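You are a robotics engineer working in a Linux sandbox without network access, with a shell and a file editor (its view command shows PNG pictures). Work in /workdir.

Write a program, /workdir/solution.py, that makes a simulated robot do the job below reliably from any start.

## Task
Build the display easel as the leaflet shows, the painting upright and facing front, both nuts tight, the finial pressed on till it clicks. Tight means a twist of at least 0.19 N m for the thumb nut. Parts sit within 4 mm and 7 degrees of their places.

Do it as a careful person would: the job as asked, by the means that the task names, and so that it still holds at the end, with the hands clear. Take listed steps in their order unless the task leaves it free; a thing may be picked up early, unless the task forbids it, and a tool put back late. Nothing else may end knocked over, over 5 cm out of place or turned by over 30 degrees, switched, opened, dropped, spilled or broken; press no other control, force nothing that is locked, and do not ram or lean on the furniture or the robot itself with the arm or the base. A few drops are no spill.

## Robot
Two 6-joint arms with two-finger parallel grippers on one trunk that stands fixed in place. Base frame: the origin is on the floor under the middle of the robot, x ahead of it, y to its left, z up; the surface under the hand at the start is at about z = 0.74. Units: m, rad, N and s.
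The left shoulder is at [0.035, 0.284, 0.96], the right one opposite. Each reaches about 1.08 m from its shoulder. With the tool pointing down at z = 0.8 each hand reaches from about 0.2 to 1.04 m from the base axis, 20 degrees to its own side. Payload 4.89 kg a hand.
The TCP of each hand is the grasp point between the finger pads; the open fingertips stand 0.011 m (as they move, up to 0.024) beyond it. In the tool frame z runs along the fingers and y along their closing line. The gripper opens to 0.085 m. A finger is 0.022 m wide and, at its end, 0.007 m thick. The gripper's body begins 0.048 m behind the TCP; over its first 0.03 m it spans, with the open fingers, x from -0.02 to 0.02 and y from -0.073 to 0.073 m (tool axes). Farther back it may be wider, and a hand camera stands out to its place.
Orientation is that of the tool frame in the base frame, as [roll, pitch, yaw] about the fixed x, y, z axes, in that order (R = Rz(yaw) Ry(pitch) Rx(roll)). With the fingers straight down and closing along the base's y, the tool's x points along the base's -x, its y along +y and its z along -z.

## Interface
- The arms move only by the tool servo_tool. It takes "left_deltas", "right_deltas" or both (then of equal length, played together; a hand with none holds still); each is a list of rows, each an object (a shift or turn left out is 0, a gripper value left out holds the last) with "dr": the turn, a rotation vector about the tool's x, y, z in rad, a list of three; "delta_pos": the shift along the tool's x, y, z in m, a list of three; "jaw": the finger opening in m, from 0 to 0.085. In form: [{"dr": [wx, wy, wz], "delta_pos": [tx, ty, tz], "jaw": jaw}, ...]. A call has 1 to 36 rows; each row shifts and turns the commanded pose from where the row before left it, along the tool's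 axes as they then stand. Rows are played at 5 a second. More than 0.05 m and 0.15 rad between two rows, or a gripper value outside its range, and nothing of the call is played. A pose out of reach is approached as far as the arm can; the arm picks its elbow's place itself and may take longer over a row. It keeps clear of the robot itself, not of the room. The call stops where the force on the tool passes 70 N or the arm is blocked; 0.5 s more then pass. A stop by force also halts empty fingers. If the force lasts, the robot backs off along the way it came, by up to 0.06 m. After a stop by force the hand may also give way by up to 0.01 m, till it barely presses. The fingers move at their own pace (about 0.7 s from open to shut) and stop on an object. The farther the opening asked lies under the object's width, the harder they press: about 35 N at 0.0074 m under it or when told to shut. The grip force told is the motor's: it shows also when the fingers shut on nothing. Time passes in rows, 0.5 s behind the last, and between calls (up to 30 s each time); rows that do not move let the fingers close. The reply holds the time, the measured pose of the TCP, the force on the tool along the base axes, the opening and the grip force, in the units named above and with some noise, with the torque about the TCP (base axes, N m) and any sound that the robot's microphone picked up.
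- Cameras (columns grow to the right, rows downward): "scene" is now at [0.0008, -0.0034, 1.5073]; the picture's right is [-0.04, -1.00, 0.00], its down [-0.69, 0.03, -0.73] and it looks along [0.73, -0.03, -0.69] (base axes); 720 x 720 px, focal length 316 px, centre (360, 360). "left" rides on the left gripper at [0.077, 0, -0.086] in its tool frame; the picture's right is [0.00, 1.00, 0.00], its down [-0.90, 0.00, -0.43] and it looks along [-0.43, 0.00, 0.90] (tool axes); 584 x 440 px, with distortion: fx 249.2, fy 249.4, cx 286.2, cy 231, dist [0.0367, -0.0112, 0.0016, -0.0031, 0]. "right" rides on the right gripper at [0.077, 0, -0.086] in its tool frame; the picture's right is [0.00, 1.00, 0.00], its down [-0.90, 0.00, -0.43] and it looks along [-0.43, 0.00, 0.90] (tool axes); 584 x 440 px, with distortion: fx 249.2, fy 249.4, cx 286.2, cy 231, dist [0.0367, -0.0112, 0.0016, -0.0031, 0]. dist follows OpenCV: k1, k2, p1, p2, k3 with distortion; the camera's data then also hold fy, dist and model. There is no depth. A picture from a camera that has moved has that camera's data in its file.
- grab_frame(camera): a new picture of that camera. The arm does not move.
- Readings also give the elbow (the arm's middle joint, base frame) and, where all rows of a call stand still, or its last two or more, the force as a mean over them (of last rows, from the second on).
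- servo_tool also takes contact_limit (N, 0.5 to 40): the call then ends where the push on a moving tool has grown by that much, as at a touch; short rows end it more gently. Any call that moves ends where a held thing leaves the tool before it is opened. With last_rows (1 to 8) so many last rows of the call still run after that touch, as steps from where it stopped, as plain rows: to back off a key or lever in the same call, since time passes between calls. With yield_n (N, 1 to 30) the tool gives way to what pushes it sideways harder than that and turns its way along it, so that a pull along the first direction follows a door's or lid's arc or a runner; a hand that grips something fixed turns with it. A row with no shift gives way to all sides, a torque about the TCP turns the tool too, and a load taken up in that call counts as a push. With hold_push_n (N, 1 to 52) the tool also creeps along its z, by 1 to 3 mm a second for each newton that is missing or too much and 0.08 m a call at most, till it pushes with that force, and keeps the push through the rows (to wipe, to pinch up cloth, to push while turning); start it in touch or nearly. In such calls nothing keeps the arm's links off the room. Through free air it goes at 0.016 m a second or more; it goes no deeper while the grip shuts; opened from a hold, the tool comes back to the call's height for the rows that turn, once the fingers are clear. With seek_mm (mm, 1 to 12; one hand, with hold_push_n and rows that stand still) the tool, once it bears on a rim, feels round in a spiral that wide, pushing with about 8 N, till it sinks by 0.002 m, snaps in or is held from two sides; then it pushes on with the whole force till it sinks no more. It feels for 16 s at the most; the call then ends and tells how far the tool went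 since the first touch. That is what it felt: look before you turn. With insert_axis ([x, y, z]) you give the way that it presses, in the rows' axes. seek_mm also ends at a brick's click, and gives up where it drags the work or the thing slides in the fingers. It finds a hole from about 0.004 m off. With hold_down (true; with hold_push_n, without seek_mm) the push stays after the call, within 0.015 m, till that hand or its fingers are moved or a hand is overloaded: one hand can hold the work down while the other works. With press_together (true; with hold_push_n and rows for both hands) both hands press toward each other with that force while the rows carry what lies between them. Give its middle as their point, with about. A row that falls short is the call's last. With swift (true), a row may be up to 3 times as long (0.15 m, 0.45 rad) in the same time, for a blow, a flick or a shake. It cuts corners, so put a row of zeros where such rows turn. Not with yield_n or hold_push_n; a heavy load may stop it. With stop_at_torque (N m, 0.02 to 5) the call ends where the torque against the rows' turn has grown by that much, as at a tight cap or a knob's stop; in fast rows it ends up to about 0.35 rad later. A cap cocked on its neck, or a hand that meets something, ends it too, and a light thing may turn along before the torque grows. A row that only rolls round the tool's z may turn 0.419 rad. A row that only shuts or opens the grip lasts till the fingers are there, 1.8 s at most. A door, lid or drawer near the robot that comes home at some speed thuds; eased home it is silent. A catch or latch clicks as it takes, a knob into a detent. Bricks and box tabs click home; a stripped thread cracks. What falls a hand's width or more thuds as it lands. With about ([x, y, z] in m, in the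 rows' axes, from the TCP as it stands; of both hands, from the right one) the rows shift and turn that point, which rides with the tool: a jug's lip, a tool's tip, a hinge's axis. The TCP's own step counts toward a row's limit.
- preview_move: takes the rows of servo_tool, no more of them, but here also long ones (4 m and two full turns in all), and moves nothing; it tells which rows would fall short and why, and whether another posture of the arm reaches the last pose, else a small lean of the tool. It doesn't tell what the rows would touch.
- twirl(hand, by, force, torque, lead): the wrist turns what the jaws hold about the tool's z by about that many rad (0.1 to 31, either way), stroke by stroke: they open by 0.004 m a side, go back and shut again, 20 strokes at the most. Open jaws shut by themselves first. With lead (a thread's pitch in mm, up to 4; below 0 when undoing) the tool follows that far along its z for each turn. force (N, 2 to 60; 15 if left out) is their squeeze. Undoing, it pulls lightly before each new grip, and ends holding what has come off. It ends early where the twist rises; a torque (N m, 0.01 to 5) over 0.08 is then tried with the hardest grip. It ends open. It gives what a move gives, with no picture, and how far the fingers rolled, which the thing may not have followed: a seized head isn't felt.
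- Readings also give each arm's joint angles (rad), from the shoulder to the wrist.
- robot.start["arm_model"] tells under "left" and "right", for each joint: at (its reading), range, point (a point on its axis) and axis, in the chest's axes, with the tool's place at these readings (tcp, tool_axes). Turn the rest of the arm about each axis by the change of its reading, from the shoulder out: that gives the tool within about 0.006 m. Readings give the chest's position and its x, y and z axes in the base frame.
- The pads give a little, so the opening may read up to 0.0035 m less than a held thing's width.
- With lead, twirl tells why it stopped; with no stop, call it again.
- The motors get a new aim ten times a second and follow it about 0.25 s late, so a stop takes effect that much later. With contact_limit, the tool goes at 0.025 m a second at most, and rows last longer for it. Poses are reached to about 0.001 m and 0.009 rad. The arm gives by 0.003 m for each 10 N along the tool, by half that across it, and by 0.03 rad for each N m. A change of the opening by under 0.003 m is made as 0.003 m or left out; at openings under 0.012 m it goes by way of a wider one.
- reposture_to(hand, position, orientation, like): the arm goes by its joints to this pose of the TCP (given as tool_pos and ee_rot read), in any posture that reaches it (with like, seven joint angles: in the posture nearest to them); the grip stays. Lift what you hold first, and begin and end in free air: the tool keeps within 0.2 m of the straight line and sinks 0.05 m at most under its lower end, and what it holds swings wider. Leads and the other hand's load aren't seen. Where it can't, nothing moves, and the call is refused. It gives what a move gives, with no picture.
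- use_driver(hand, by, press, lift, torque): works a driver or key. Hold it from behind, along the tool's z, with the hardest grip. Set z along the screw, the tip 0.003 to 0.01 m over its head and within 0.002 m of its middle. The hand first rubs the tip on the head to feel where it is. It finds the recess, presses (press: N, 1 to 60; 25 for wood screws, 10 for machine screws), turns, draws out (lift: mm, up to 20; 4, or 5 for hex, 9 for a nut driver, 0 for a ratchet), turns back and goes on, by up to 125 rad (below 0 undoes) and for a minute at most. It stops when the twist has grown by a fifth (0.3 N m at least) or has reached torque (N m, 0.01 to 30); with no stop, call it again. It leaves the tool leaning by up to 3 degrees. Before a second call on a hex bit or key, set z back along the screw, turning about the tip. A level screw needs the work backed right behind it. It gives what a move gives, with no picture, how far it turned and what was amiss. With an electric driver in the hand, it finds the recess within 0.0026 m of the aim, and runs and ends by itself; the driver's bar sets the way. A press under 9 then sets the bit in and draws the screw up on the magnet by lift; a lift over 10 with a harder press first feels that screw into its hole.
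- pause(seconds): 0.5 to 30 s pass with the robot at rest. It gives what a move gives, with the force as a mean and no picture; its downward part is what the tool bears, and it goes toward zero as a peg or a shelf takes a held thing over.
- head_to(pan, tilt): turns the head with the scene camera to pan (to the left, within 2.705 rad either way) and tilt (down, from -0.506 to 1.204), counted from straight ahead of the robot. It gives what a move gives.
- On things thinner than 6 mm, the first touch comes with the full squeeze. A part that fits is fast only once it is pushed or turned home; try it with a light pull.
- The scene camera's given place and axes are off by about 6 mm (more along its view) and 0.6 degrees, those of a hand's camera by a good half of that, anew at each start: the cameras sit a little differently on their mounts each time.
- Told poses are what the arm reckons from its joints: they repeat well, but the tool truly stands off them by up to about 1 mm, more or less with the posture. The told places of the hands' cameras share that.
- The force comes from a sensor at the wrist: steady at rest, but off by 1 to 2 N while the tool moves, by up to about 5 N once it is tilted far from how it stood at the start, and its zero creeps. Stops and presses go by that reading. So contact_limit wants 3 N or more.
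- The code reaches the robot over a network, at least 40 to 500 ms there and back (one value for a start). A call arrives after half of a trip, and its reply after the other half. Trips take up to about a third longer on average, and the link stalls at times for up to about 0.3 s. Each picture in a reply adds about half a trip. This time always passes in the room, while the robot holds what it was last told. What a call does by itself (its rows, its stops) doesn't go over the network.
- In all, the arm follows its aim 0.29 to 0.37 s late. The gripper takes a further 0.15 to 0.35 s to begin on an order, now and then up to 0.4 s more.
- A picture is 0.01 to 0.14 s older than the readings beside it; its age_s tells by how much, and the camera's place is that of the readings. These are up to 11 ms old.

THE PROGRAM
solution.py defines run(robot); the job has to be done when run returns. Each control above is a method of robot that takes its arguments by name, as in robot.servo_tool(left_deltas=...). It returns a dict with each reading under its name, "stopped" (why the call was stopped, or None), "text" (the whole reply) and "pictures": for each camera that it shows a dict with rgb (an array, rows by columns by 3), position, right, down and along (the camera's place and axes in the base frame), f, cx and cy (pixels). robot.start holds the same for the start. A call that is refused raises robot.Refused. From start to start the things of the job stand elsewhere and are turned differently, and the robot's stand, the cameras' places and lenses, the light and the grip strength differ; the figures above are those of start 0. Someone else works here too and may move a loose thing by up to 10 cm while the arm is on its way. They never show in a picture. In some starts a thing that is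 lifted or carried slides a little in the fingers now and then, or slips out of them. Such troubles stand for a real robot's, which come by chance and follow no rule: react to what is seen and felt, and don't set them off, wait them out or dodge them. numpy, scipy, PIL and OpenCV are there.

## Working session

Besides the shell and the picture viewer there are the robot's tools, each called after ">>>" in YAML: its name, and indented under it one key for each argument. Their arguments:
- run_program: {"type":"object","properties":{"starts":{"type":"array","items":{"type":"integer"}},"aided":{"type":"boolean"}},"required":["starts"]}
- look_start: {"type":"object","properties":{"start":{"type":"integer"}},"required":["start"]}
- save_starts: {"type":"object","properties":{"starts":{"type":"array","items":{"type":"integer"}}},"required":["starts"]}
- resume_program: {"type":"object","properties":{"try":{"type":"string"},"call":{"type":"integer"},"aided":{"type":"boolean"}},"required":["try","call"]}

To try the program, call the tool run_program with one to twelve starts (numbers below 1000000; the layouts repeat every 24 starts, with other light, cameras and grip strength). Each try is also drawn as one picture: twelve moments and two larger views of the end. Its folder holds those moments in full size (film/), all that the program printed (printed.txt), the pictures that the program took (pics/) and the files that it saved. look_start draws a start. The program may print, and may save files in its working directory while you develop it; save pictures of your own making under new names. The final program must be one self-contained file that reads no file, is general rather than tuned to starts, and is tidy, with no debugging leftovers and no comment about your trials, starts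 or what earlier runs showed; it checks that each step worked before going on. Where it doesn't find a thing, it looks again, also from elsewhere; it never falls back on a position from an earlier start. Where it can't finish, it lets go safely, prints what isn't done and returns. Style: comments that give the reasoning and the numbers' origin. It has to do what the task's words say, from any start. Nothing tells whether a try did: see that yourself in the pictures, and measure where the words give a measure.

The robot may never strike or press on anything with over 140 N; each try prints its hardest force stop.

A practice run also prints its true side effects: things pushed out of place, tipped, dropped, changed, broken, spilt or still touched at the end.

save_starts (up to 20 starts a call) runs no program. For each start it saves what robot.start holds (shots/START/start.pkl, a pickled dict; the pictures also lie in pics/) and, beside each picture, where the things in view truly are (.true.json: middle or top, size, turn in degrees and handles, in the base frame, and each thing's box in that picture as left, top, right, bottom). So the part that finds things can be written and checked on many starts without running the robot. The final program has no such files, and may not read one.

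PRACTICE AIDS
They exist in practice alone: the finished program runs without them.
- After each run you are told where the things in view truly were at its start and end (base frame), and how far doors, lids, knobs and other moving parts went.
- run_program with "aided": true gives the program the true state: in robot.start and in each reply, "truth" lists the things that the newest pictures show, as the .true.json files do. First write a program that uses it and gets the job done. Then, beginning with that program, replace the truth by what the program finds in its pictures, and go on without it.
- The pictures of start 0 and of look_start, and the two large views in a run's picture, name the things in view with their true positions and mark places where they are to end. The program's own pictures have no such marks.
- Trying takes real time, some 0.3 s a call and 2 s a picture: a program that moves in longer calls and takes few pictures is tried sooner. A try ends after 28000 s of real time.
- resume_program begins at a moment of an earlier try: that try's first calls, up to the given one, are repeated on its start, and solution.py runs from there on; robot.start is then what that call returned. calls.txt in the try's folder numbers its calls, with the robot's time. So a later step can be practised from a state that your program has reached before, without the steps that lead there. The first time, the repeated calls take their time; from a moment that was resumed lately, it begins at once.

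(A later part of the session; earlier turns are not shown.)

```bash
cd /workdir; cat src/f_motion.py src/g_grasp.py
```

```text
# ------------------------------------------------------------------------------------------------
# Moving
# ------------------------------------------------------------------------------------------------

TABLE_BOX = Block((560, 1500), 900, (600, TABLE)).box
CAMERA_IN_TOOL = shift(77, 0, -86) @ ry(-25.5) @ rz(90)
ROW_SHIFT, ROW_TURN, ROWS_PER_CALL = 48, 8.3, 36       # just inside servo_tool's limits


class Arm:
    def __init__(self, side):
        self.side, self.sign = side, 1 if side == 'left' else -1
        self.home = shift(560, self.sign * 400, 1020) @ pointing()
        self.pose = self.opening = self.force = self.torque = None
        self.part = self.grasp = None       # what it holds, and how
        self.source = None                  # the pose from which it took that part
        self.in_hand = None                 # that part's pose in the tool's frame

    def at_home(self):
        return norm(difference(self.pose, self.home)) < 20

    def boxes(self):
        joints = solve_joints(self.side, self.pose)
        hand = (finger_boxes(self.opening) + HAND_BODY).moved(self.pose)
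        return hand if joints is None else hand + link_boxes(self.side, joints)

    def clearance(self, pose, opening, obstacles):
        """Room round the arm at a pose. The body and the links are modelled more roughly than the
        fingers, so they are given more."""
        joints = solve_joints(self.side, pose)
        if joint_margin(joints) < 0:
            return -np.inf
        return min(finger_boxes(opening).moved(pose).gap(obstacles), HAND_BODY.moved(pose).gap(obstacles) - 1,
                   link_boxes(self.side, joints).gap(obstacles) - 10)

    def path(self, start, end, straight=False):
        """Rows' poses from one pose to another, along a line or with the joints moving evenly."""
        first, last = solve_joints(self.side, start), solve_joints(self.side, end)
        if np.allclose(start, end):
            return []
        if not straight and (first is None or last is None):
            return None
        pace = 0.75 if self.part else 1     # loads are carried more slowly
        count = 2
        while True:
            poses = [start @ twist(difference(start, end) * f) if straight
                     else arm_frames(self.side, first + (last - first) * f)[-1] for f in eased(count)]
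            steps = np.array([difference(a, b) for a, b in zip([start, *poses], poses)])
            excess = max(norm(steps[:, :3], axis=1).max() / ROW_SHIFT, norm(steps[:, 3:], axis=1).max() / ROW_TURN)
            if excess <= pace:
                return poses
            count = int(count * excess / pace) + 1

    def tool_for(self, pose):
        """Where the TCP has to be for the held part to be at a pose."""
        return pose @ inv(self.in_hand)


def eased(count):
    """Fractions of a move that starts and ends softly."""
    return (1 - np.cos(np.linspace(0, np.pi, count + 1)[1:])) / 2


class Route:
    """Plans a free move of one arm. Each way of doing so gives the rows' poses, or None."""

    CLEARINGS = [(0, 0), (0, 50), (60, 50), (0, 120), (120, 120), (0, 220), (200, 220)]     # back and up

    def __init__(self, arm, goal, opening, obstacles):
        self.arm, self.goal, self.opening, self.obstacles = arm, goal, max(opening, arm.opening), obstacles
        self.ends = [(pose[:3, 3], max(self.room(pose), -20)) for pose in (arm.pose, goal)]

    def room(self, pose):
        arm = self.arm
        load = arm.part.shape.boxes.moved(pose @ arm.in_hand).gap(self.obstacles) if arm.part else np.inf
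        return min(load, arm.clearance(pose, self.opening, self.obstacles))

    def fits(self, poses):
        """The ends may lie close to things; away from them, 15 mm of room are asked for."""
        return poses is not None and all(
            self.room(pose) >= min(15, *(free - 1 + 0.1 * norm(pose[:3, 3] - end) for end, free in self.ends))
            for pose in poses)

    def plain(self):
        """Where the direct way is blocked, the hand first draws clear, comes in last, or goes by its home."""
        arm, goal = self.arm, self.goal

        def clearings(end):
            poses = (shift(-back, 0, up) @ end for back, up in self.CLEARINGS)
            return [pose for pose in poses if self.fits(arm.path(end, pose, straight=True))]

        pairs = sorted(itertools.product(clearings(arm.pose), clearings(goal)),
                       key=lambda pair: norm(pair[0] - arm.pose) + norm(pair[1] - goal))
        for by_home, (first, last) in itertools.product((False, True), pairs):
            legs = [arm.path(*leg) for leg in itertools.pairwise([first, *[arm.home][:by_home], last])]
            if all(map(self.fits, legs)):
                return [*arm.path(arm.pose, first, straight=True), *itertools.chain(*legs),
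                        *arm.path(last, goal, straight=True), goal]
        return None

    def winding(self):
        """Grows two trees of short random steps, one from each end, until they can be joined."""
        arm, random = self.arm, np.random.default_rng(0)
        trees = [[arm.pose]], [[self.goal]]
        for turn in range(600):
            tree, facing = trees[turn % 2], trees[1 - turn % 2]
            stops = tree[random.integers(len(tree))]
            swing = twist(np.r_[0, 0, 0, random.normal(0, (8, 8, 20))])
            pose = arm.home if random.random() < 0.15 else shift(*random.normal((-20, 0, 25), 50)) @ stops[-1] @ swing
            if self.fits(arm.path(stops[-1], pose)):
                tree.append([*stops, pose])
                nearest = min(facing, key=lambda others: norm(difference(pose, others[-1])))
                if self.fits(arm.path(pose, nearest[-1])):
                    stops = (tree[-1] + nearest[::-1])[::-1 if turn % 2 else 1]
                    return [*itertools.chain(*(arm.path(*leg) for leg in itertools.pairwise(stops))), self.goal]
        return None


class Rig:
    """The robot, and what is known to stand round it."""

    def __init__(self, robot):
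        self.robot = robot
        self.left, self.right = self.arms = Arm('left'), Arm('right')
        self.mounts = {camera: np.eye(4) for camera in ('left', 'right', 'scene')}
        self.things, self.sounds = [], ''
        self.read(robot.start)

    def other(self, arm):
        return self.right if arm is self.left else self.left

    def read(self, reply):
        for arm in self.arms:
            axes = Rotation.from_euler('xyz', reply[f'{arm.side}_ee_rot']).as_matrix()
            arm.pose = frame(axes, 1000 * np.array(reply[f'{arm.side}_tool_pos']))
            arm.opening = 1000 * reply[f'{arm.side}_grip_width']
            arm.force = np.array(reply[f'{arm.side}_wrist_force'])
            arm.torque = np.array(reply[f'{arm.side}_ft_torque'])
            if arm.part:
                arm.part.pose = arm.pose @ arm.in_hand
        self.sounds += str(reply.get('heard') or '')
        return reply

    def steady_force(self, arm):
        return np.array(self.read(self.robot.pause(seconds=0.6))[f'{arm.side}_mean force'])

    def view(self, camera, picture=None):
        picture = picture or self.robot.grab_frame(camera=camera)['pictures'][camera]
        return View(camera, picture, self.mounts[camera], self.left.boxes() + self.right.boxes())

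    def obstacles(self, without=()):
        return TABLE_BOX + boxes_of(thing for thing in self.things if thing not in without)

    def play(self, arm, poses, opening=None, **options):
        """Runs the TCP through some poses, one a row. Tells whether it got through unstopped.

        The rows start from the measured pose, so that each move also makes up for the last one's
        shortfall."""
        steps = [difference(a, b) for a, b in zip([arm.pose, *poses], poses)]
        rows = [{'delta_pos': (step[:3] / 1000).tolist(), 'dr': np.radians(step[3:]).tolist()} for step in steps]
        if rows and opening is not None:
            rows[0]['jaw'] = float(np.clip(opening, 0, FULL_OPEN)) / 1000
        for first in range(0, len(rows), ROWS_PER_CALL):
            reply = self.read(self.robot.servo_tool(
                **{f'{arm.side}_deltas': rows[first:first + ROWS_PER_CALL]}, **options))
            self.check_hold(arm, reply)
            if reply['stopped']:
                return False
        return True

    def check_hold(self, arm, reply):
        if arm.part and ('left the tool' in (reply['stopped'] or '') or arm.opening < 2):
            part, arm.part = arm.part, None
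            raise Astray(part)

    def slide(self, arm, goal, speed=100, **options):
        """Moves in a straight line at about some mm a second."""
        step = difference(arm.pose, goal)
        count = int(max(norm(step[:3]) / (speed / 5), norm(step[3:]) / min(ROW_TURN, speed / 15))) + 1
        return self.play(arm, [arm.pose @ twist(step * (k + 1) / count) for k in range(count)], **options)

    def settle(self, arm, goal):
        """Comes to a pose closely: the joints' friction leaves up to a millimetre each time."""
        self.slide(arm, goal, speed=50)
        point = apply(arm.in_hand, (0, 0, 0)) if arm.part else np.zeros(3)
        for _ in range(3):
            if norm(apply(arm.pose, point) - apply(goal, point)) < 0.3:
                break
            self.slide(arm, goal, speed=50)

    def set_jaws(self, arm, opening):
        self.read(self.robot.servo_tool(**{f'{arm.side}_deltas': [{'jaw': min(opening, FULL_OPEN) / 1000}]}))

    def route(self, arm, goal, opening=0):
        return Route(arm, goal, opening, self.obstacles([arm.part]) + self.other(arm).boxes())

    def travel(self, arm, goal, opening=None):
        poses = self.route(arm, goal, opening or 0).plain()
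        if not poses:
            if not self.other(arm).part:
                self.park(self.other(arm))
            route = self.route(arm, goal, opening or 0)
            poses = route.plain() or route.winding()
        if not poses:
            raise Trouble(f'no free way for the {arm.side} arm')
        if not self.play(arm, poses, opening):
            raise Trouble(f'the {arm.side} arm was stopped on its way')

    def park(self, *arms):
        """Takes some arms home; one that is hemmed in by the other goes second."""
        for plan, arm in itertools.product((Route.plain, Route.plain, Route.winding), arms):
            if not arm.at_home():
                self.play(arm, plan(self.route(arm, arm.home)) or [])

    def aim(self, arm, point, azimuth, elevation, distance=200):
        """Points an empty hand's camera at a point, as nearly as it can from the given direction
        (azimuth 0 looks away from the robot, 90 to its left). Returns the view, or None."""
        others = self.obstacles() + self.other(arm).boxes()
        changes = sorted(itertools.product(range(-40, 41, 10), range(-10, 41, 10), (0, 30, 60, 120)),
                         key=lambda change: abs(change[0]) + abs(change[1]) + change[2] / 3)
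        for turn, rise, back in changes:
            # The point is put 5 degrees off the camera's axis, on the side away from the fingers.
            eye = point - (distance + back) * (rz(azimuth + turn) @ ry(elevation + rise))[:3, 0]
            pose = shift(*eye) @ pointing(azimuth + turn, 69.5 - elevation - rise) @ shift(*-CAMERA_IN_TOOL[:3, 3])
            if (joint_margin(solve_joints(arm.side, pose)) > 3 and arm.clearance(pose, FULL_OPEN, others) > 15
                    and not self.other(arm).boxes().hide(eye, np.array([point]), 5)):
                poses = self.route(arm, pose, FULL_OPEN).plain()
                if poses and self.play(arm, poses, FULL_OPEN):
                    return self.view(arm.side)
        return None


# ------------------------------------------------------------------------------------------------
# Choosing grasps
# ------------------------------------------------------------------------------------------------

@dataclass
class Hold:
    """A place on a part at which the jaws can close."""
    point: tuple                # midway between the pads, in the part's frame
    width: float
    reach: float                # how far the pads' lowest corner goes below the point
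    across: float = 90          # direction of closing, as a heading in the part's frame
    tilt: float = 0             # the best tilt of the tool when picking up
    tilts: range = range(-60, 61, 5)
    slack: float = 7            # room on each side when open
    cost: float = 0
    direct: bool = True         # good enough to put the part in with, and not only to move it about

    @property
    def opening(self):
        return self.width + 2 * self.slack


# The pads stay 1.5 mm above the table. Ledge, painting and rail are held 43 mm from the middle,
# so that the hand passes between the mast and an upright.
POST_HOLDS = [Hold((0, 0, z), 20, 5.5, 0, -12, range(-42, 61, 6), slack, abs(z - 148) / 30 + 7 / slack)
              for z in (148, 170, 120) for slack in (7, 3.5)]
POST_HOLDS += [Hold((0, 0, z), 14, 8.5, 90, -12, range(-42, 61, 6), cost=3) for z in (148, 170)]    # on its edge
POST_HOLDS += [Hold((0, 0, z), width, reach, across, 0, range(-60, 61, 15), 4.5, 4 + abs(z - 100) / 30, False)
               for z in (15, 50, 85, 185) for width, reach, across in ((20, 5.5, 0), (14, 8.5, 90))]
STEEP = [*range(-60, -24, 5), *range(25, 61, 5)]
HOLDS = {
    # One finger's corner dips into the middle socket, the other finger takes the back face.
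    'base': [Hold((0, 53.7, BASE_TOP), 42.7, 9, tilt=35, tilts=(-65, -50, -35, 35, 50, 65), slack=3.4)],
    'upright': POST_HOLDS,
    'mast': POST_HOLDS,
    # The pads keep 4 mm from the walls of the pegs' rest, which begin right behind the head.
    'peg': [Hold((0, y, 0), 16, 6.4, 0, 30, tilts, slack, 7 / slack) for slack in (7, 3.5)
            for y, tilts in ((-50, STEEP), (-54, range(-20, 21, 10)))],
    'ledge': [Hold((x, -39.7, 18), 6.5, 5, slack=4) for x in (43, -43)]
             + [Hold((x, -25.2, 10), 35.5, 7, cost=3) for x in (43, -43)]
             + [Hold((0, 6, 10), 42, 7, 0, cost=3, direct=False)],        # by its collar, to turn it over
    'clamp': [Hold((0, -26, 16), 52, 9, 0, tilt=10), Hold((0, -4, 16), 42, 9, 0, tilt=30, cost=1),
              Hold((0, -10, 16), 52, 9, cost=3)],
    'rail': [Hold((x, 0, 6), 30, 4.5) for x in (43, -43)],
    # The wrist can only screw on a nut that it holds along its own axis.
    'nut': [Hold((0, 0, 8.5), 25.5, 6, across, 0, tilts, direct=len(tilts) == 1) for across in range(0, 180, 45)
            for tilts in ([0], (-60, -45, -30, -15, 15, 30, 45, 60))],
    'finial': [Hold((0, 0, 18), 25, 8, across, tilts=range(-60, 61, 10)) for across in range(0, 180, 45)],
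    'painting': [Hold((x, 0, 91), 16, 10, tilts=range(-20, 21, 10), slack=8) for x in (43, -43)],
}
RETREAT = 40        # how far the hand draws back along its fingers once it has let go
HALF_TURN = [np.eye(4), rz(180)]
ANY_TURN = [rz(angle) for angle in range(0, 180, 30)]
ALIKE = {'upright': HALF_TURN, 'mast': HALF_TURN, 'rail': HALF_TURN, 'nut': ANY_TURN, 'finial': ANY_TURN}


@dataclass
class Grasp:
    arm: Arm
    hold: Hold
    alike: np.ndarray           # the turn of the part into itself under which the hold is meant
    in_hand: np.ndarray
    lean: float                 # a far painting is tipped toward the robot before the jaws shut
    cost: float

    @property
    def direct(self):
        """A part that lies askew would turn in the closing jaws."""
        return self.hold.direct and abs((self.in_hand @ rz(self.hold.across))[1, 0]) > np.cos(np.radians(3))

    def approach(self, pose):
        """The tool's pose when the fingers first stand round the part."""
        leaning = shift(z=92) @ rx(1.45 * self.lean) @ shift(z=-92)     # about the painting's top
        return pose @ leaning @ self.alike @ inv(self.in_hand)

    def tool(self, pose):
        """The tool's pose when the jaws shut."""
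        leaning = shift(y=-10) @ rx(self.lean) @ shift(y=10)            # about its lower edge
        return pose @ leaning @ self.alike @ inv(self.in_hand)

    def picking(self, pose):
        return [standoff(self.approach(pose)), self.approach(pose), self.tool(pose)]


def tool_on(hold, pose, flip, tilt):
    """The tool's pose for a hold, such that the pads' overlap is centred on the hold's point."""
    closing = (pose @ rz(hold.across))[:3, 0]
    if abs(closing[2]) > 0.25:
        return None
    sine, cosine = abs(np.sin(np.radians(tilt))), np.cos(np.radians(tilt))
    # Level with the point, a line crosses the pad: from its low side to its end or its other side.
    width = min(2 * PAD_HALF, hold.reach / max(sine, 1e-6))
    depth = (hold.reach - width * sine / 2) / cosine
    axes = pointing(heading(closing) - 90 + flip, tilt)
    return shift(*apply(pose, hold.point)) @ axes @ shift(
        -np.sign(tilt) * (PAD_HALF - width / 2), 0, depth - fingertip(hold.width))


def standoff(tool, distance=35):
    """The pose from which a grasp is approached: back along the fingers, and up."""
    return shift(z=0.6 * distance) @ tool @ shift(z=-distance)


def strain(arm, *tools):
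    """A cost for poses near the arm's limits or with the wrist wound up; infinite beyond them."""
    cost = 0
    for tool in tools:
        joints = solve_joints(arm.side, tool)
        if joint_margin(joints) < 2:
            return np.inf
        cost += max(0, 15 - joint_margin(joints)) / 10 + (joints[5] / 130) ** 2
    return cost / len(tools)


def grasps_at(arms, kind, pose):
    """All grasps within reach on a part at a pose, whatever may be in their way."""
    for arm, alike, hold, flip in itertools.product(arms, ALIKE.get(kind, FLAT), HOLDS[kind], (0, 180)):
        for tilt, lean in itertools.product(hold.tilts, (0, 8, 15, 22) if kind == 'painting' else (0,)):
            tool = tool_on(hold, pose @ alike, flip, tilt)
            if tool is not None:
                grasp = Grasp(arm, hold, alike, inv(tool) @ pose @ alike, lean,
                              hold.cost + abs(tilt - hold.tilt) / 12 + lean / 10 + 3 * arms.index(arm))
                grasp.cost += strain(arm, *grasp.picking(pose))
                if np.isfinite(grasp.cost):
                    yield grasp


def has_room(grasp, kind, tools, obstacles):
    """Whether the open hand is clear of some obstacles at some poses, and of the part it takes."""
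    if kind != 'base':      # whose grasp reaches into a socket
        hand = finger_boxes(grasp.hold.opening) + HAND_BODY
        if SHAPES[kind].boxes.moved(grasp.in_hand).gap(hand) < 0.5:
            return False
    return all(grasp.arm.clearance(tool, grasp.hold.opening, obstacles) > 1 for tool in tools)


def best_grasp(grasps, kind, pose, around, goals, around_goals):
    """The cheapest of some grasps that can take a part at a pose and bring it to each of some others."""
    def total(grasp):
        tools = [goal @ inv(grasp.in_hand) for goal in goals]
        tools.append(tools[0] @ shift(z=-RETREAT))
        return grasp.cost + strain(grasp.arm, *tools), tools

    for (cost, tools), grasp in sorted(((total(grasp), grasp) for grasp in grasps), key=lambda item: item[0][0]):
        if not np.isfinite(cost):
            break
        if has_room(grasp, kind, grasp.picking(pose), around) and has_room(grasp, kind, tools, around_goals):
            return grasp
    return None
```

```bash
cd /workdir; cat src/h_table.py src/k_run.py
```

```text
# ------------------------------------------------------------------------------------------------
# Work on the table: finding things, picking them up, and making room
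# ------------------------------------------------------------------------------------------------

WOODEN = ['base', 'ledge', 'rail', 'upright', 'upright', 'mast']
SMALL = ['clamp', 'painting', 'peg', 'peg', 'finial', 'nut', 'nut']
# The agreement is 0.5 to 0.8 for a thing rightly placed, and mostly under 0.35 if not. Shadow can
# halve it, so less is asked of a thing that is expected than of one that is searched for.
SURE, LIKELY, FAINT = 0.42, 0.25, 0.15

# Where the hands look at the table from: x, y to the hand's own side, z, yaw toward that side,
# tilt. The first three cover what is in reach, with turns that show how each camera is mounted.
LOOKOUTS = [(800, 360, 1040, 0, -8), (840, 180, 1000, -80, 0), (830, 290, 980, 40, 5),
            (880, 330, 1000, 0, 20), (700, 480, 1000, 60, 0), (680, 200, 1000, -30, -5)]


class Bench:
    """The loose parts on the table."""

    def __init__(self, rig):
        self.rig = rig
        self.loose = []
        self.missing = []               # the kinds that have to be looked for
        self.last_seen = np.zeros(3)    # where the latest of them went astray
        self.failed = []                # tool poses at which a part could not be taken
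        self.first_views = []
        self.free = None                # grid cells on which something may be set down

    def look_round(self, arms, lookouts):
        for arm in arms:
            for x, y, z, yaw, tilt in lookouts:
                for rise in (0, 70):
                    pose = shift(x - rise, arm.sign * (y + rise), z + rise) @ pointing(arm.sign * yaw, tilt)
                    if arm.clearance(pose, FULL_OPEN, self.rig.obstacles()) > 20:
                        self.rig.travel(arm, pose, FULL_OPEN)
                        yield self.rig.view(arm.side)
                        break
            self.rig.park(arm)

    def survey(self):
        rig = self.rig
        self.first_views = [rig.view(camera, picture) for camera, picture in rig.robot.start['pictures'].items()]
        self.first_views += self.look_round(rig.arms, LOOKOUTS[:3])
        self.calibrate(self.first_views)
        table = TableMap(self.first_views)
        for kind in WOODEN + SMALL:
            if kind == SMALL[0]:
                rig.things += filter(None, [table.find_leaflet(rig.things)])    # whose drawings could mislead
            part = table.find(kind, rig.things)
            if part and table.agreement(part, rig.things) > SURE:
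                self.add(part)
            else:
                self.missing.append(kind)

    def calibrate(self, views):
        """The cameras sit some mm off their told places. Seen from several sides, the long wooden
        parts tell by how much."""
        table, parts = TableMap(views), []
        for kind in WOODEN:
            parts += filter(None, [table.find(kind, parts)])
        groups = {camera: [view for view in views if view.camera == camera] for camera in self.rig.mounts}
        before = {camera: group[0].pose for camera, group in groups.items()}
        mounts = [Freedom(group, np.array((2.5, 2.5, 4, 0.3, 0.3, 0.3)) * (2 if camera == 'scene' else 1))
                  for camera, group in groups.items()]
        Fit(views, parts, mounts + [lying(part, 2) for part in parts])
        for camera, group in groups.items():
            self.rig.mounts[camera] = inv(before[camera]) @ group[0].pose

    def map_table(self):
        """Notes where things may be set down, and the stands under the painting and the pegs,
        which have to stay where they are."""
        painting, = self.of_kind('painting')
        if painting.pose[0, 1] < 0:
            painting.pose = painting.pose @ rz(180)
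        guesses = {'holder': [painting.pose],
                   'rest': [peg.pose @ shift(x, -22) for peg in self.of_kind('peg') for x in (-24, 24)]}
        for kind, poses in guesses.items():
            stands = [Part(kind, shift(*pose[:2, 3], TABLE) @ rz(heading(pose[:, 0]))) for pose in poses]
            self.rig.things.append(max(stands, key=lambda stand: Fit(
                self.first_views, [stand], [lying(stand, 1)], self.rig.things).agreement(stand)))
        bare = TableMap(self.first_views).bare | covered(self.loose, margin=15)
        self.free = cv2.morphologyEx(bare.astype(np.uint8), cv2.MORPH_CLOSE, np.ones((7, 7), np.uint8)) > 0

    def of_kind(self, kind):
        return [part for part in self.loose if part.kind == kind]

    def add(self, part):
        self.rig.things.append(part)
        self.loose.append(part)

    def lose(self, part):
        self.rig.things.remove(part)
        self.loose.remove(part)
        self.missing.append(part.kind)
        self.last_seen = part.middle

    def arms_by(self, point):
        """Both arms, the nearer one first."""
        return self.rig.arms if point[1] > 0 else self.rig.arms[::-1]

    def look_closely(self, part):
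        """Two near views of a part, from different sides."""
        views = []
        for arm, azimuth in itertools.product(self.arms_by(part.middle), (-45, 45)):
            if len(views) < 2:
                views += filter(None, [self.rig.aim(arm, part.middle, azimuth, 55)])
        self.rig.park(*self.rig.arms)
        return views

    def look_for(self, kind):
        """Looks from more and more places, and closely at what seems to be the part. Returns it,
        with the map that shows it."""
        rig, views, suspects = self.rig, [], []
        tall = [thing for thing in rig.things if thing.middle[2] > TABLE + 40]
        for lookouts, arm in itertools.product((LOOKOUTS[:3], LOOKOUTS[3:]), self.arms_by(self.last_seen)):
            views += [*self.look_round([arm], lookouts), rig.view('scene')]
            for _ in range(3):
                table = TableMap(views, tall)
                part = table.find(kind, rig.things, fallen=True)
                if not part or any(norm(part.middle - suspect.middle) < 50 for suspect in suspects):
                    if part and table.agreement(part, rig.things) > SURE:
                        return part, table
                    break
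                suspects.append(part)
                views += self.look_closely(part)
        raise Trouble(f'the {kind} is nowhere to be seen')

    def search(self):
        """Finds the missing parts, and measures afresh the neighbours that they may have struck."""
        while self.missing:
            part, table = self.look_for(self.missing[0])
            self.missing.pop(0)
            neighbours = [other for other in self.loose if other.boxes.gap(part.boxes) < 40]
            self.add(part)
            for other in neighbours:
                if table.agreement(other, self.rig.things, 2) < LIKELY:
                    self.lose(other)

    def still_there(self, part, view, reach):
        """Measures a part afresh in a close view; it may have moved by about the reach. The hand's
        shadow weakens the edges: weak ones move nothing, and the colour has to bear them out."""
        trial = Part(part.kind, part.pose)
        others = [thing for thing in self.rig.things if thing is not part]
        agreement = Fit([view], [trial], [lying(trial, reach)], others).agreement(trial)
        if agreement < FAINT or norm(trial.middle - part.middle) > 3 * reach:
            return False
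        if agreement > LIKELY:
            part.pose = trial.pose
        return part.kind == 'painting' or view.filled(trial) > 0.9

    def right_way_round(self, post, view):
        """Seen from afar, a post looks much alike end for end."""
        others = [thing for thing in self.rig.things if thing is not post]
        trials = [Part(post.kind, post.pose @ shift(*post.shape.middle) @ rx(turn) @ shift(*-post.shape.middle))
                  for turn in (0, 180)]
        as_known, reversed_ = (Fit([view], [trial], [lying(trial, 3)], others).agreement(trial) for trial in trials)
        return as_known > reversed_ - 0.15

    def grasps(self, arms, kind, pose):
        """The grasps within reach, but for any like one that has failed."""
        return [grasp for grasp in grasps_at(arms, kind, pose)
                if all(norm(difference(grasp.tool(pose), tool)) > 12 for tool in self.failed)]

    def pick(self, part, grasp):
        """Closes in on a part by stages, with a look at each: it may be moved at the last moment."""
        rig, arm, hold = self.rig, grasp.arm, grasp.hold
        rig.travel(arm, standoff(grasp.approach(part.pose)), hold.opening + 1.3 * grasp.lean)
        view = rig.view(arm.side)
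        seen = self.still_there(part, view, 3) and (part.kind not in POST_KINDS or self.right_way_round(part, view))
        if seen:
            rig.slide(arm, standoff(grasp.approach(part.pose), 14))
            seen = self.still_there(part, rig.view(arm.side), 1.5)
        approach, tool = grasp.picking(part.pose)[1:]
        if seen:
            rig.slide(arm, standoff(approach, 13))
            rig.slide(arm, approach, 20, contact_limit=12)
            seen = norm(difference(arm.pose, approach)[:3]) < 3 and self.still_there(part, rig.view(arm.side), 1.5)
        if seen and grasp.lean:
            rig.set_jaws(arm, hold.opening + 4)
            rig.slide(arm, tool, 25, contact_limit=10)
        if seen:
            rig.set_jaws(arm, 0)
        if not (seen and -6 < arm.opening - hold.width < 1.5):
            self.failed.append(tool)
            rig.set_jaws(arm, max(hold.opening, arm.opening))
            rig.slide(arm, standoff(approach))
            raise Astray(part)
        arm.part, arm.grasp, arm.in_hand, arm.source = part, grasp, grasp.in_hand, tool @ grasp.in_hand
        rig.slide(arm, shift(*25 * (tool @ grasp.in_hand)[:3, 2] if grasp.lean else (0, 0, 20)) @ arm.pose, 50)

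    def let_go(self, arm):
        arm.part = None
        self.rig.set_jaws(arm, arm.grasp.hold.opening)

    def set_down(self, arm, pose):
        rig, part, tool = self.rig, arm.part, arm.tool_for(pose)
        rig.travel(arm, shift(z=20) @ tool)
        rig.slide(arm, shift(z=-2) @ tool, 15, contact_limit=10 if part.kind == 'base' else 5)
        self.let_go(arm)
        part.pose = pose
        rig.slide(arm, arm.pose @ shift(z=-RETREAT))

    def has_place(self, part, others, room):
        return part.boxes.gap(others) > room and self.free[covered([part], margin=12)].all()

    def spots(self, part, rest, reserved=Boxes(), room=28, best_turn=0):
        """Free poses on the table for a part: near at hand and facing the robot first."""
        others = boxes_of(thing for thing in self.rig.things if thing is not part) + reserved
        turns = [0] if part.kind in ROUND_KINDS and rest[2, 2] == 1 else range(-180, 180, 30)
        places = itertools.product(range(640, 900, 25), range(-550, 551, 25), turns)
        for x, y, turn in sorted(places, key=lambda place: (abs(place[0] - 720) + abs(place[1] - part.middle[1])) / 2
                                 + abs(abs(place[2]) - best_turn)):
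            placed = Part(part.kind, resting(part.kind, rest, x, y, turn - 90))
            if self.has_place(placed, others, room):
                yield placed.pose

    def clear_grasps(self, part, pose):
        """The grasps that nothing would be in the way of, if the part lay at some pose."""
        around = self.rig.obstacles([part])
        return (grasp for grasp in self.grasps(self.arms_by(part.middle), part.kind, pose)
                if has_room(grasp, part.kind, grasp.picking(pose), around))

    def shift_to(self, part, poses, wanted=lambda pose: True):
        """Moves a part to the first wanted pose to which a hand can bring it, if there is one."""
        around, grasps = self.rig.obstacles([part]), list(self.clear_grasps(part, part.pose))
        for pose in itertools.islice(poses, 300) if grasps else ():
            grasp = best_grasp(grasps, part.kind, part.pose, around, [pose, shift(z=40) @ pose], around)
            if grasp and wanted(pose):
                self.pick(part, grasp)
                self.set_down(grasp.arm, pose)
                return True
        return False

    def drag(self, part):
        """Slides a part to where it can be grasped, with the shut fingers pressing on its middle.
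        These reach farther than a grasp does, and need no room beside the part."""
        rig = self.rig
        around, others = rig.obstacles([part]), boxes_of(thing for thing in rig.things if thing is not part)
        room = min(part.boxes.gap(others), 5) - 2
        for distance, angle in itertools.product((60, 110, 160), sorted(range(0, 360, 30), key=lambda a: abs(a - 180))):
            moves = [shift(*rz(angle)[:3, 0] * length) for length in np.linspace(0, distance, 9)]
            if not (all(self.has_place(Part(part.kind, move @ part.pose), others, room) for move in moves[1:])
                    and any(self.clear_grasps(part, moves[-1] @ part.pose))):
                continue
            for tilt, yaw, arm in itertools.product((30, 45, 60, 15), (0, -30, 30, -60, 60), self.arms_by(part.middle)):
                tool = shift(*part.middle) @ pointing(yaw, tilt) @ inv(LOWER_EDGE)
                if all(arm.clearance(shift(z=4) @ move @ tool, 0, around) > 2 for move in moves):
                    rig.travel(arm, shift(z=45) @ tool, 0)
                    rig.slide(arm, tool, 15, contact_limit=8)
                    rig.slide(arm, shift(z=-1) @ moves[-1] @ arm.pose, 40)
                    rig.slide(arm, shift(z=35) @ arm.pose)
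                    part.pose = moves[-1] @ part.pose
                    raise Astray(part)      # it may have turned, or stayed behind
        raise Trouble(f'no way to move the {part.kind}')

    def put_away(self, arm, reserved):
        """Lays what an arm holds back on the table."""
        part, around = arm.part, self.rig.obstacles([arm.part])
        near = [arm.source] if norm(arm.source[:3, 3] - part.pose[:3, 3]) < 40 else []
        for pose in itertools.chain(near, *(self.spots(part, rest, reserved) for rest in RESTS.get(part.kind, FLAT))):
            for alike in ALIKE.get(part.kind, FLAT):
                tool = arm.tool_for(pose @ alike)
                if min(arm.clearance(tool @ shift(z=-back), arm.grasp.hold.opening, around) for back in (0, RETREAT)) > 0:
                    return self.set_down(arm, pose @ alike)
        raise Trouble(f'no place to put the {part.kind} down')

    # -- The whole job ---------------------------------------------------------------------------

    def free_hands(self):
        for arm in self.rig.arms:
            if arm.part:
                self.bench.put_away(arm, Part('base', self.site).boxes)
        self.rig.park(*self.rig.arms)

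    def attempt(self, action, *arguments):
        """After a trouble the hands are freed, and what has gone astray is looked for."""
        for again in range(ATTEMPTS):
            try:
                if again:
                    self.free_hands()
                self.bench.search()
                return action(*arguments)
            except (Trouble, self.rig.robot.Refused) as trouble:
                print(f'Trouble: {trouble}')
                if isinstance(trouble, Astray):
                    if trouble.part in self.built.values():
                        self.bench.loose.append(self.built.popitem()[1])
                    self.bench.lose(trouble.part)
        raise Trouble('too many attempts have failed')

    def build(self):
        for action in (self.bench.survey, self.bench.map_table, self.place_base, self.fetch_outliers):
            self.attempt(action)
        for step in STEPS:
            if step.kind == 'finial':
                self.attempt(self.snug_pegs)
            self.attempt(self.install, step)

    def give_up(self):
        """Lays down what the hands hold, and takes them clear."""
        try:
            self.free_hands()
        except (Trouble, self.rig.robot.Refused) as trouble:
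            print(f'Trouble: {trouble}')
        print('Not done: ' + ', '.join(step.name for step in STEPS if step.name not in self.built))


def run(robot):
    builder = Builder(robot)
    try:
        builder.build()
    except (Trouble, robot.Refused):
        builder.give_up()
```

```bash
cd /workdir; cat src/i_build.py src/j_insert.py
```

```text
# ------------------------------------------------------------------------------------------------
# Building
# ------------------------------------------------------------------------------------------------

@dataclass
class Step:
    name: str
    kind: str
    side: str           # the hand that does it best
    seat: np.ndarray    # the part's place, in the base's frame
    depth: float        # how far it goes from where it first meets the easel
    looks: tuple        # azimuth and elevation of the other hand's views, for that hand on the right

    def before_seat(self, distance):
        """Pegs go in from the front, all else from above."""
        return self.seat @ (shift(y=-distance) if self.kind == 'peg' else shift(z=distance))


def on_post(x, z):
    return shift(x, POST_Y, SOCKET_FLOOR + z)


PEG_TOP = PEG_HOLE + 5.2
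CLAMP_Z = PEG_TOP + 101
RAIL_TOP = SHOULDER + 12
SOCKET_LOOKS, TOP_LOOKS = ((70, 30), (120, 35)), ((30, 15), (110, 15))
STEPS = [
    # From left to right, so that no post hides the next socket from the right hand's camera.
    Step('left upright', 'upright', 'left', on_post(-POST_X, 0), BASE_TOP - SOCKET_FLOOR, SOCKET_LOOKS),
    Step('mast', 'mast', 'left', on_post(0, 0), BASE_TOP - SOCKET_FLOOR, SOCKET_LOOKS),
    Step('right upright', 'upright', 'left', on_post(POST_X, 0), BASE_TOP - SOCKET_FLOOR, SOCKET_LOOKS),
    Step('right peg', 'peg', 'right', on_post(POST_X, PEG_HOLE) @ shift(y=-7), 17.5, ((65, 20),)),
    Step('left peg', 'peg', 'right', on_post(-POST_X, PEG_HOLE) @ shift(y=-7), 17.5, ((65, 20),)),
    Step('ledge', 'ledge', 'right', on_post(0, PEG_TOP), PIN_TIP - PEG_TOP, TOP_LOOKS),
    Step('painting', 'painting', 'right', on_post(0, PEG_TOP + 9) @ shift(y=-27.6) @ rx(-7), 14,
         ((20, 15), (60, 20))),
    Step('clamp', 'clamp', 'right', on_post(0, CLAMP_Z), PIN_TIP - CLAMP_Z, ((60, 15), (120, 15))),
    Step('rail', 'rail', 'right', on_post(0, SHOULDER), PIN_TIP - SHOULDER, TOP_LOOKS),
    Step('left nut', 'nut', 'left', on_post(-POST_X, RAIL_TOP), STUD_TIP - RAIL_TOP, TOP_LOOKS),
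    Step('right nut', 'nut', 'left', on_post(POST_X, RAIL_TOP), STUD_TIP - RAIL_TOP, TOP_LOOKS),
    Step('finial', 'finial', 'left', on_post(0, MAST_TOP), PIN_TIP - MAST_TOP, TOP_LOOKS),
]
TIGHT = 0.25        # N m: the 0.19 asked for, and twice the sensor's noise
ATTEMPTS = 6
SITE = np.array([720, 10])      # both hands reach down onto all three posts of a base that stands here


class Builder:
    def __init__(self, robot):
        self.rig = Rig(robot)
        self.bench = Bench(self.rig)
        self.base = self.site = None
        self.built = {}

    # -- Planning --------------------------------------------------------------------------------

    def choose_site(self):
        """Where the base shall stand, facing the robot, with the fewest parts in its way."""
        bench, base = self.bench, self.bench.of_kind('base')[0]
        fixed = [thing for thing in self.rig.things if thing not in bench.loose or thing.kind in STANDS]

        def cost(pose):
            placed = Part('base', pose)
            if not bench.has_place(placed, boxes_of(fixed), 30):
                return np.inf
            in_the_way = sum(placed.boxes.gap(part.boxes) < 18 for part in bench.loose if part is not base)
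            # The nuts lie on the left, so it saves handing one over if that hand reaches both studs.
            far_stud = tool_on(HOLDS['nut'][0], pose @ on_post(POST_X + 10, STUD_TIP + 30) @ shift(y=10), 0, 0)
            return in_the_way + min(2, strain(self.rig.left, far_stud)) + (((pose[:2, 3] - SITE) / 55) ** 2).sum()

        self.site = min((shift(*SITE + (x, y), TABLE) @ rz(-90) for x in range(-30, 61, 10)
                         for y in range(-80, 81, 10)), key=cost)

    def direct_grasp(self, step, part, pose, ignored=()):
        """A grasp that takes a part from a pose straight to its seat, on the easel as it will then be."""
        site = self.base.pose if self.base else self.site
        earlier = [Part('base', site)] + [Part(done.kind, site @ done.seat) for done in STEPS[:STEPS.index(step)]]
        around = boxes_of(earlier) + self.rig.obstacles(
            [part, *ignored, *self.built.values(), self.base, *self.bench.of_kind('base')])
        way = [site @ step.before_seat(distance) for distance in np.linspace(0, step.depth + 25, 7)]
        arms = sorted(self.rig.arms, key=lambda arm: arm.side != step.side)
        grasps = [grasp for grasp in self.bench.grasps(arms, part.kind, pose) if grasp.direct]
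        return best_grasp(grasps, part.kind, pose, around, way, around)

    def make_handy(self, part, step=None):
        """Moves a part to where it is out of the way and can be taken straight to its seat; one that
        lies on its head may first have to go on its side. Tells whether there was a way to."""
        step = step or next(step for step in STEPS if step.kind == part.kind and step.name not in self.built)
        for index, rest in enumerate(RESTS.get(part.kind, FLAT)):
            gain = rest[2, 2] - part.pose[2, 2]
            spots = self.bench.spots(part, rest, Part('base', self.site).boxes)
            if gain > -0.2 and self.bench.shift_to(
                    part, spots, lambda pose: (index > 0 and gain > 0.5) or self.direct_grasp(step, part, pose)):
                return True
        return False

    def free_up(self, part, step=None):
        """Makes a part handy, or else one of the neighbours that keep the fingers from it."""
        gaps = {other: other.boxes.gap(part.boxes) for other in self.bench.loose
                if other is not part and other.kind not in ('base', 'painting')}
        neighbours = sorted((other for other in gaps if gaps[other] < 25), key=gaps.get)
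        if not (self.make_handy(part, step) or any(map(self.make_handy, neighbours))):
            self.bench.drag(part)

    def place_base(self):
        bench = self.bench
        base, = bench.of_kind('base')
        self.choose_site()
        for part in list(bench.loose):
            while part is not base and part.boxes.gap(Part('base', self.site).boxes) < 18:
                self.free_up(part)
        off = difference(self.site, base.pose)
        if (norm(off[:2]) > 10 or abs(off[5]) > 4) and not bench.shift_to(base, [self.site]):
            # A half turn is more than one arm can give it, so it is set down on the way.
            halfway = bench.spots(base, np.eye(4), room=12, best_turn=90)
            if not (bench.shift_to(base, halfway) and bench.shift_to(base, [self.site])):
                bench.drag(base)
        self.rig.park(*self.rig.arms)
        views = [self.rig.aim(arm, base.middle, -arm.sign * 60, 45, 260) for arm in self.rig.arms]
        self.rig.park(*self.rig.arms)
        if Fit(list(filter(None, views)), [base], [lying(base, 3)], self.rig.things).agreement(base) < LIKELY:
            raise Astray(base)
        bench.loose.remove(base)
        self.base = base

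    def fetch_outliers(self):
        """Fetches what the easel would later put out of reach."""
        for part in list(self.bench.loose):
            steps = [step for step in STEPS if step.kind == part.kind]
            if not any(self.direct_grasp(step, part, part.pose, self.bench.loose) for step in steps):
                self.make_handy(part)

    # -- Measuring -------------------------------------------------------------------------------

    def measure(self, views, arm=None, looseness=1.0):
        """Fits the easel, and the part that an arm holds, to some views."""
        parts = [self.base, *self.built.values()]
        freedoms = [Freedom(parts, np.array((2, 2, 0.2, 0.03, 0.03, 0.8)) * looseness, self.base.pose)]
        freedoms += [Freedom([view], (0.6, 0.6, 0.6, 0.1, 0.1, 0.1)) for view in views]
        if arm:
            # The pads centre a part and square it up; along them it can slide and turn.
            spread = (2, 0.5, 2, 0, 0, 0) if arm.part.kind in ROUND_KINDS else (3, 0.7, 3, 1, 3, 1)
            freedoms.append(Freedom([arm.part], np.array(spread) * looseness, arm.pose))
        for part in self.built.values():
            if part.kind in POST_KINDS:          # they rock in their sockets
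                freedoms.append(Freedom([part], (0.2, 0.2, 0.2, 1, 1, 0.7), part.pose @ shift(z=12)))
            else:
                freedoms.append(Freedom([part], (1.2, 1.2, 1, 1.5, 1, 1), part.pose @ shift(*part.shape.middle)))
        fit = Fit(views, parts + [arm.part] * bool(arm) if arm else parts, freedoms, self.rig.things)
        if arm:
            arm.in_hand = inv(arm.pose) @ arm.part.pose
        return fit

    def target(self, step, distance=0):
        """The pose some way before a step's seat, on the easel as it stands. Posts lean, so what
        goes onto one is placed by that post, but is kept square with the base."""
        pose = self.base.pose @ step.before_seat(distance)
        if step not in STEPS[:3]:
            post = next(post for post in STEPS[:3] if post.seat[0, 3] == step.seat[0, 3])
            pose[:2, 3] = (self.built[post.name].pose @ inv(post.seat) @ step.before_seat(distance))[:2, 3]
        return pose

    def across(self, height):
        """A level frame midway between the uprights, its x running from one to the other."""
        left, right = (apply(self.built[f'{side} upright'].pose, (0, 0, height)) for side in ('left', 'right'))
        return shift(*(left + right)[:2] / 2, TABLE + SOCKET_FLOOR + height) @ rz(heading(right - left))

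    def close_in(self, arm, goal):
        """Brings the held part to a pose that depends on the easel, checked by both cameras."""
        rig = self.rig
        for _ in range(4):
            rig.settle(arm, arm.tool_for(goal()))
            self.measure([rig.view('left'), rig.view('right')], arm, 0.3)
            off = difference(goal(), arm.part.pose)
            if norm(off[:3]) < 0.7 and norm(off[3:]) < 0.7:
                break

    def line_up(self, step, arm):
        """Brings the held part to just short of where it meets the easel."""
        rig, eye = self.rig, self.rig.other(arm)
        rig.travel(arm, arm.tool_for(self.target(step, step.depth + 22)))
        point = self.target(step, step.depth + 8)[:3, 3]
        views = [rig.view(arm.side)]
        views += filter(None, (rig.aim(eye, point, -eye.sign * azimuth, elevation) for azimuth, elevation in step.looks))
        if len(views) < 2 or self.measure(views, arm).agreement(arm.part) < FAINT:
            raise Trouble(f'could not make out how the {step.name} is held')
        self.close_in(arm, lambda: self.target(step, step.depth + 5))

    # -- Putting in. Each way of doing so tells whether the part got home. -------------------------

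    def push(self, arm, goal, force, speed=12):
        """Moves the held part toward a pose until it meets something; returns how far short it stays."""
        way = unit(goal[:3, 3] - arm.part.pose[:3, 3])
        self.rig.slide(arm, arm.tool_for(goal), speed, contact_limit=force)
        return (goal[:3, 3] - arm.part.pose[:3, 3]) @ way

    def feel_in(self, arm, mouth, depth):
        """Tries the held part at a close-fitting hole: as measured, then a little to each side."""
        held = arm.in_hand
        for aside in [np.eye(4)] + [shift(*rz(angle)[:3, 0] * 0.9) for angle in (0, 180, 60, 240, 120, 300)]:
            arm.in_hand = held @ aside
            self.rig.settle(arm, arm.tool_for(mouth @ shift(z=2.5)))
            if self.push(arm, mouth @ shift(z=-depth - 2), 4) < 4:
                return True
        arm.in_hand = held
        return False

    def put_in(self, step, arm):
        return self.push(arm, self.target(step, -2), 6, 12 if step.depth < 50 else 25) < 4.5

    def put_in_peg(self, step, arm):
        """A peg that misses its hole pushes the whole easel along, which takes about 3 N."""
        free = self.rig.steady_force(arm)
        self.push(arm, self.target(step, step.depth - 6), 8)
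        if (free - self.rig.steady_force(arm)) @ self.base.pose[:3, 1] > 1.8:
            return False
        return self.put_in(step, arm)

    def put_in_ledge(self, step, arm):
        """The pegs' weight tips the uprights forward. So once the ledge is on the mast, it is drawn
        forward, with the mast, until its back has passed their shoulders."""
        if self.push(arm, self.target(step, SHOULDER + 8 - PEG_TOP), 5) > 2:
            return False
        sideways = difference(self.across(SHOULDER), arm.part.pose)[0]
        forward = min(1.5, 4 + difference(self.base.pose @ on_post(0, SHOULDER), self.across(SHOULDER))[1])
        for turn in (0, 1, -1):
            way = self.across(SHOULDER) @ shift(sideways, -forward) @ rz(turn)
            self.rig.slide(arm, arm.tool_for(way @ shift(z=4)), 20)
            if self.push(arm, way @ shift(z=-10), 4) < 2:
                self.push(arm, self.base.pose @ on_post(0, SHOULDER - 25), 6)
                return self.push(arm, self.base.pose @ step.before_seat(-2), 6, 25) < 5
        return False

    def put_in_rail(self, step, arm):
        """The mast enters first and is then led to where both holes lie over their studs."""
        if self.push(arm, self.target(step, STUD_TIP + 3 - SHOULDER), 5) > 2:
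            return False
        self.close_in(arm, lambda: self.across(STUD_TIP) @ shift(z=3))
        return (self.feel_in(arm, self.across(STUD_TIP), 6)
                and self.push(arm, self.across(STUD_TIP) @ shift(z=SHOULDER - STUD_TIP - 2), 5) < 4.5)

    def wind_back(self, step, arm):
        """A nut is alike all round, so it can be offered with the wrist wound back for a long turn."""
        wrist = solve_joints(arm.side, arm.tool_for(self.target(step, step.depth)))[5]
        arm.in_hand = arm.in_hand @ rz(arm.sign * wrist - 155)

    def put_in_nut(self, step, arm):
        """The nut slips 4 mm onto the stud. One long turn then has to start the thread, since the
        jaws open between the strokes that follow. If it has, a light pull lifts the upright."""
        rig = self.rig
        rig.park(rig.other(arm))
        free = rig.steady_force(arm)
        if not self.feel_in(arm, self.target(step, step.depth), 4.5):
            return False
        rig.play(arm, [arm.tool_for(arm.part.pose @ rz(-angle)) for angle in range(8, 301, 8)], hold_push_n=3)
        turned = arm.pose
        rig.slide(arm, shift(z=2.5) @ turned, 10)
        caught = rig.steady_force(arm)[2] < free[2] - 0.8
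        rig.slide(arm, turned, 10)
        if not caught:      # turned back all the same, so that lifting it cannot pull the upright out
            rig.play(arm, [arm.tool_for(arm.part.pose @ rz(angle)) for angle in range(8, 301, 8)])
        return caught

    def put_in_finial(self, step, arm):
        """The posts have play in their sockets, so the finial also serves to draw them upright."""
        self.rig.sounds = ''
        if not self.feel_in(arm, self.target(step, step.depth), step.depth - 2.5):
            return False
        self.rig.settle(arm, arm.tool_for(self.base.pose @ step.before_seat(1) @ shift(y=0.5)))
        self.built['mast'].pose = self.base.pose @ on_post(0, 0)
        return True

    # -- Making fast -----------------------------------------------------------------------------

    def reach_down(self, arm, point):
        """Brings the TCP to a point with the fingers straight down, turned as they are."""
        self.rig.settle(arm, shift(*point) @ pointing(heading(arm.pose[:, 1]) - 90))

    def tighten(self, step, arm):
        """Runs a nut down, about five turns. The hand wanders, so it is centred every four strokes.
        The twist is then measured over a last 3 degrees."""
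        rig = self.rig
        for _ in range(8):
            self.reach_down(arm, tool_on(HOLDS['nut'][0], self.target(step, 2.5), 0, 0)[:3, 3])
            if rig.read(rig.robot.twirl(hand=arm.side, by=10.4, force=15, torque=TIGHT, lead=1))['stopped']:
                rig.set_jaws(arm, 0)
                holding, slack = arm.opening > 20, arm.torque[2]
                rig.slide(arm, arm.pose @ rz(3), 20)
                twisted = arm.torque[2] - slack
                rig.set_jaws(arm, HOLDS['nut'][0].opening)
                if not holding:
                    raise Astray(self.built[step.name])
                if twisted > TIGHT:
                    return
        raise Trouble(f'the {step.name} does not get tight')

    def snug_pegs(self):
        """Turning the nuts rocks the uprights, which works the pegs out by 2 or 3 mm. The shut
        fingers' upper edge pushes each one back, until the easel itself starts to give way."""
        rig, arm = self.rig, self.rig.right
        for step in STEPS[3:5]:
            head = apply(self.base.pose @ step.seat, (0, -PEG_HEAD, -4))       # a peg droops in its hole
            touch = shift(*head) @ pointing(heading(self.base.pose[:, 1]), 45) @ inv(UPPER_EDGE)
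            way = self.base.pose[:3, 1]
            rig.travel(arm, shift(*-15 * way) @ touch, 0)
            rig.settle(arm, shift(*-8 * way) @ touch)
            free = rig.steady_force(arm)
            for distance in (0, 1.5, 3, 4.5):
                rig.slide(arm, shift(*distance * way) @ touch, 10, contact_limit=8)
                if (free - rig.steady_force(arm)) @ way > 2:
                    break
            rig.slide(arm, shift(*-15 * way) @ touch, 30)
        rig.park(arm)

    def press_home(self, step, arm):
        """The finial would slide in the fingers before it clicks, so their tips press on its top."""
        rig = self.rig
        top = self.target(step, FINIAL_TOP + fingertip(0))[:3, 3]
        self.reach_down(arm, top + (0, 0, 12))
        rig.set_jaws(arm, 0)
        for force in (22, 30, 40):
            rig.slide(arm, shift(z=top[2] - 16 - arm.pose[2, 3]) @ arm.pose, 10, contact_limit=force)
            self.reach_down(arm, top + (0, 0, 5))
            if 'snap' in rig.sounds or 'click' in rig.sounds:
                return
        raise Trouble('the finial does not click')

    # -- One step --------------------------------------------------------------------------------

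    def fetch(self, step):
        """Picks up a part for a step; returns the arm that holds it."""
        for _ in range(4):
            options = [(self.direct_grasp(step, part, part.pose), part) for part in self.bench.of_kind(step.kind)]
            grasp, part = min(options, key=lambda option: option[0].cost if option[0] else np.inf)
            if grasp:
                self.bench.pick(part, grasp)
                return grasp.arm
            self.free_up(part, step)
        raise Trouble(f'no grasp for the {step.name}')

    def check(self, step, views):
        """Whether a part that was let go sits in its place; raises if it is not there at all."""
        rig, part = self.rig, self.built[step.name]
        for further in (False, True):
            if further:
                rig.park(*rig.arms)
                views = list(filter(None, (rig.aim(arm, part.middle, -arm.sign * 50, 25) for arm in rig.arms)))
            seen = self.measure(views, looseness=1 + further).agreement(part) > LIKELY
            off = difference(self.target(step), part.pose)
            if seen and norm(off[:3]) < 3.5 and norm(off[3:]) < 6:
                return True
        if not seen:
            raise Astray(part)
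        return False

    def release(self, step, arm):
        """Lets go of a part in its place and makes it fast; takes hold again if it does not sit right."""
        rig, part = self.rig, arm.part
        self.bench.let_go(arm)
        self.bench.loose.remove(part)
        self.built[step.name] = part
        if step.kind in ROUND_KINDS:
            (self.tighten if step.kind == 'nut' else self.press_home)(step, arm)
            part.pose = self.target(step)
        rig.slide(arm, arm.pose @ shift(z=-RETREAT), 60)
        if self.check(step, [rig.view('left'), rig.view('right')]) or step.kind in ROUND_KINDS:
            return True
        tool = arm.tool_for(part.pose)
        rig.travel(arm, tool @ shift(z=-RETREAT), arm.grasp.hold.opening)
        rig.slide(arm, tool, 20, contact_limit=8)
        rig.set_jaws(arm, 0)
        arm.part = self.built.pop(step.name)
        self.bench.loose.append(part)
        return False

    def install(self, step):
        if step.name in self.built:
            raise Trouble(f'the {step.name} is on, but not fast')
        arm = self.fetch(step)
        for _ in range(3):
            if step.kind == 'nut':
                self.wind_back(step, arm)
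            self.line_up(step, arm)
            if getattr(self, f'put_in_{step.kind}', self.put_in)(step, arm) and self.release(step, arm):
                return self.rig.park(*self.rig.arms)
            self.rig.slide(arm, arm.tool_for(self.target(step, step.depth + 22)), 30)
        raise Trouble(f'the {step.name} would not go in')
```

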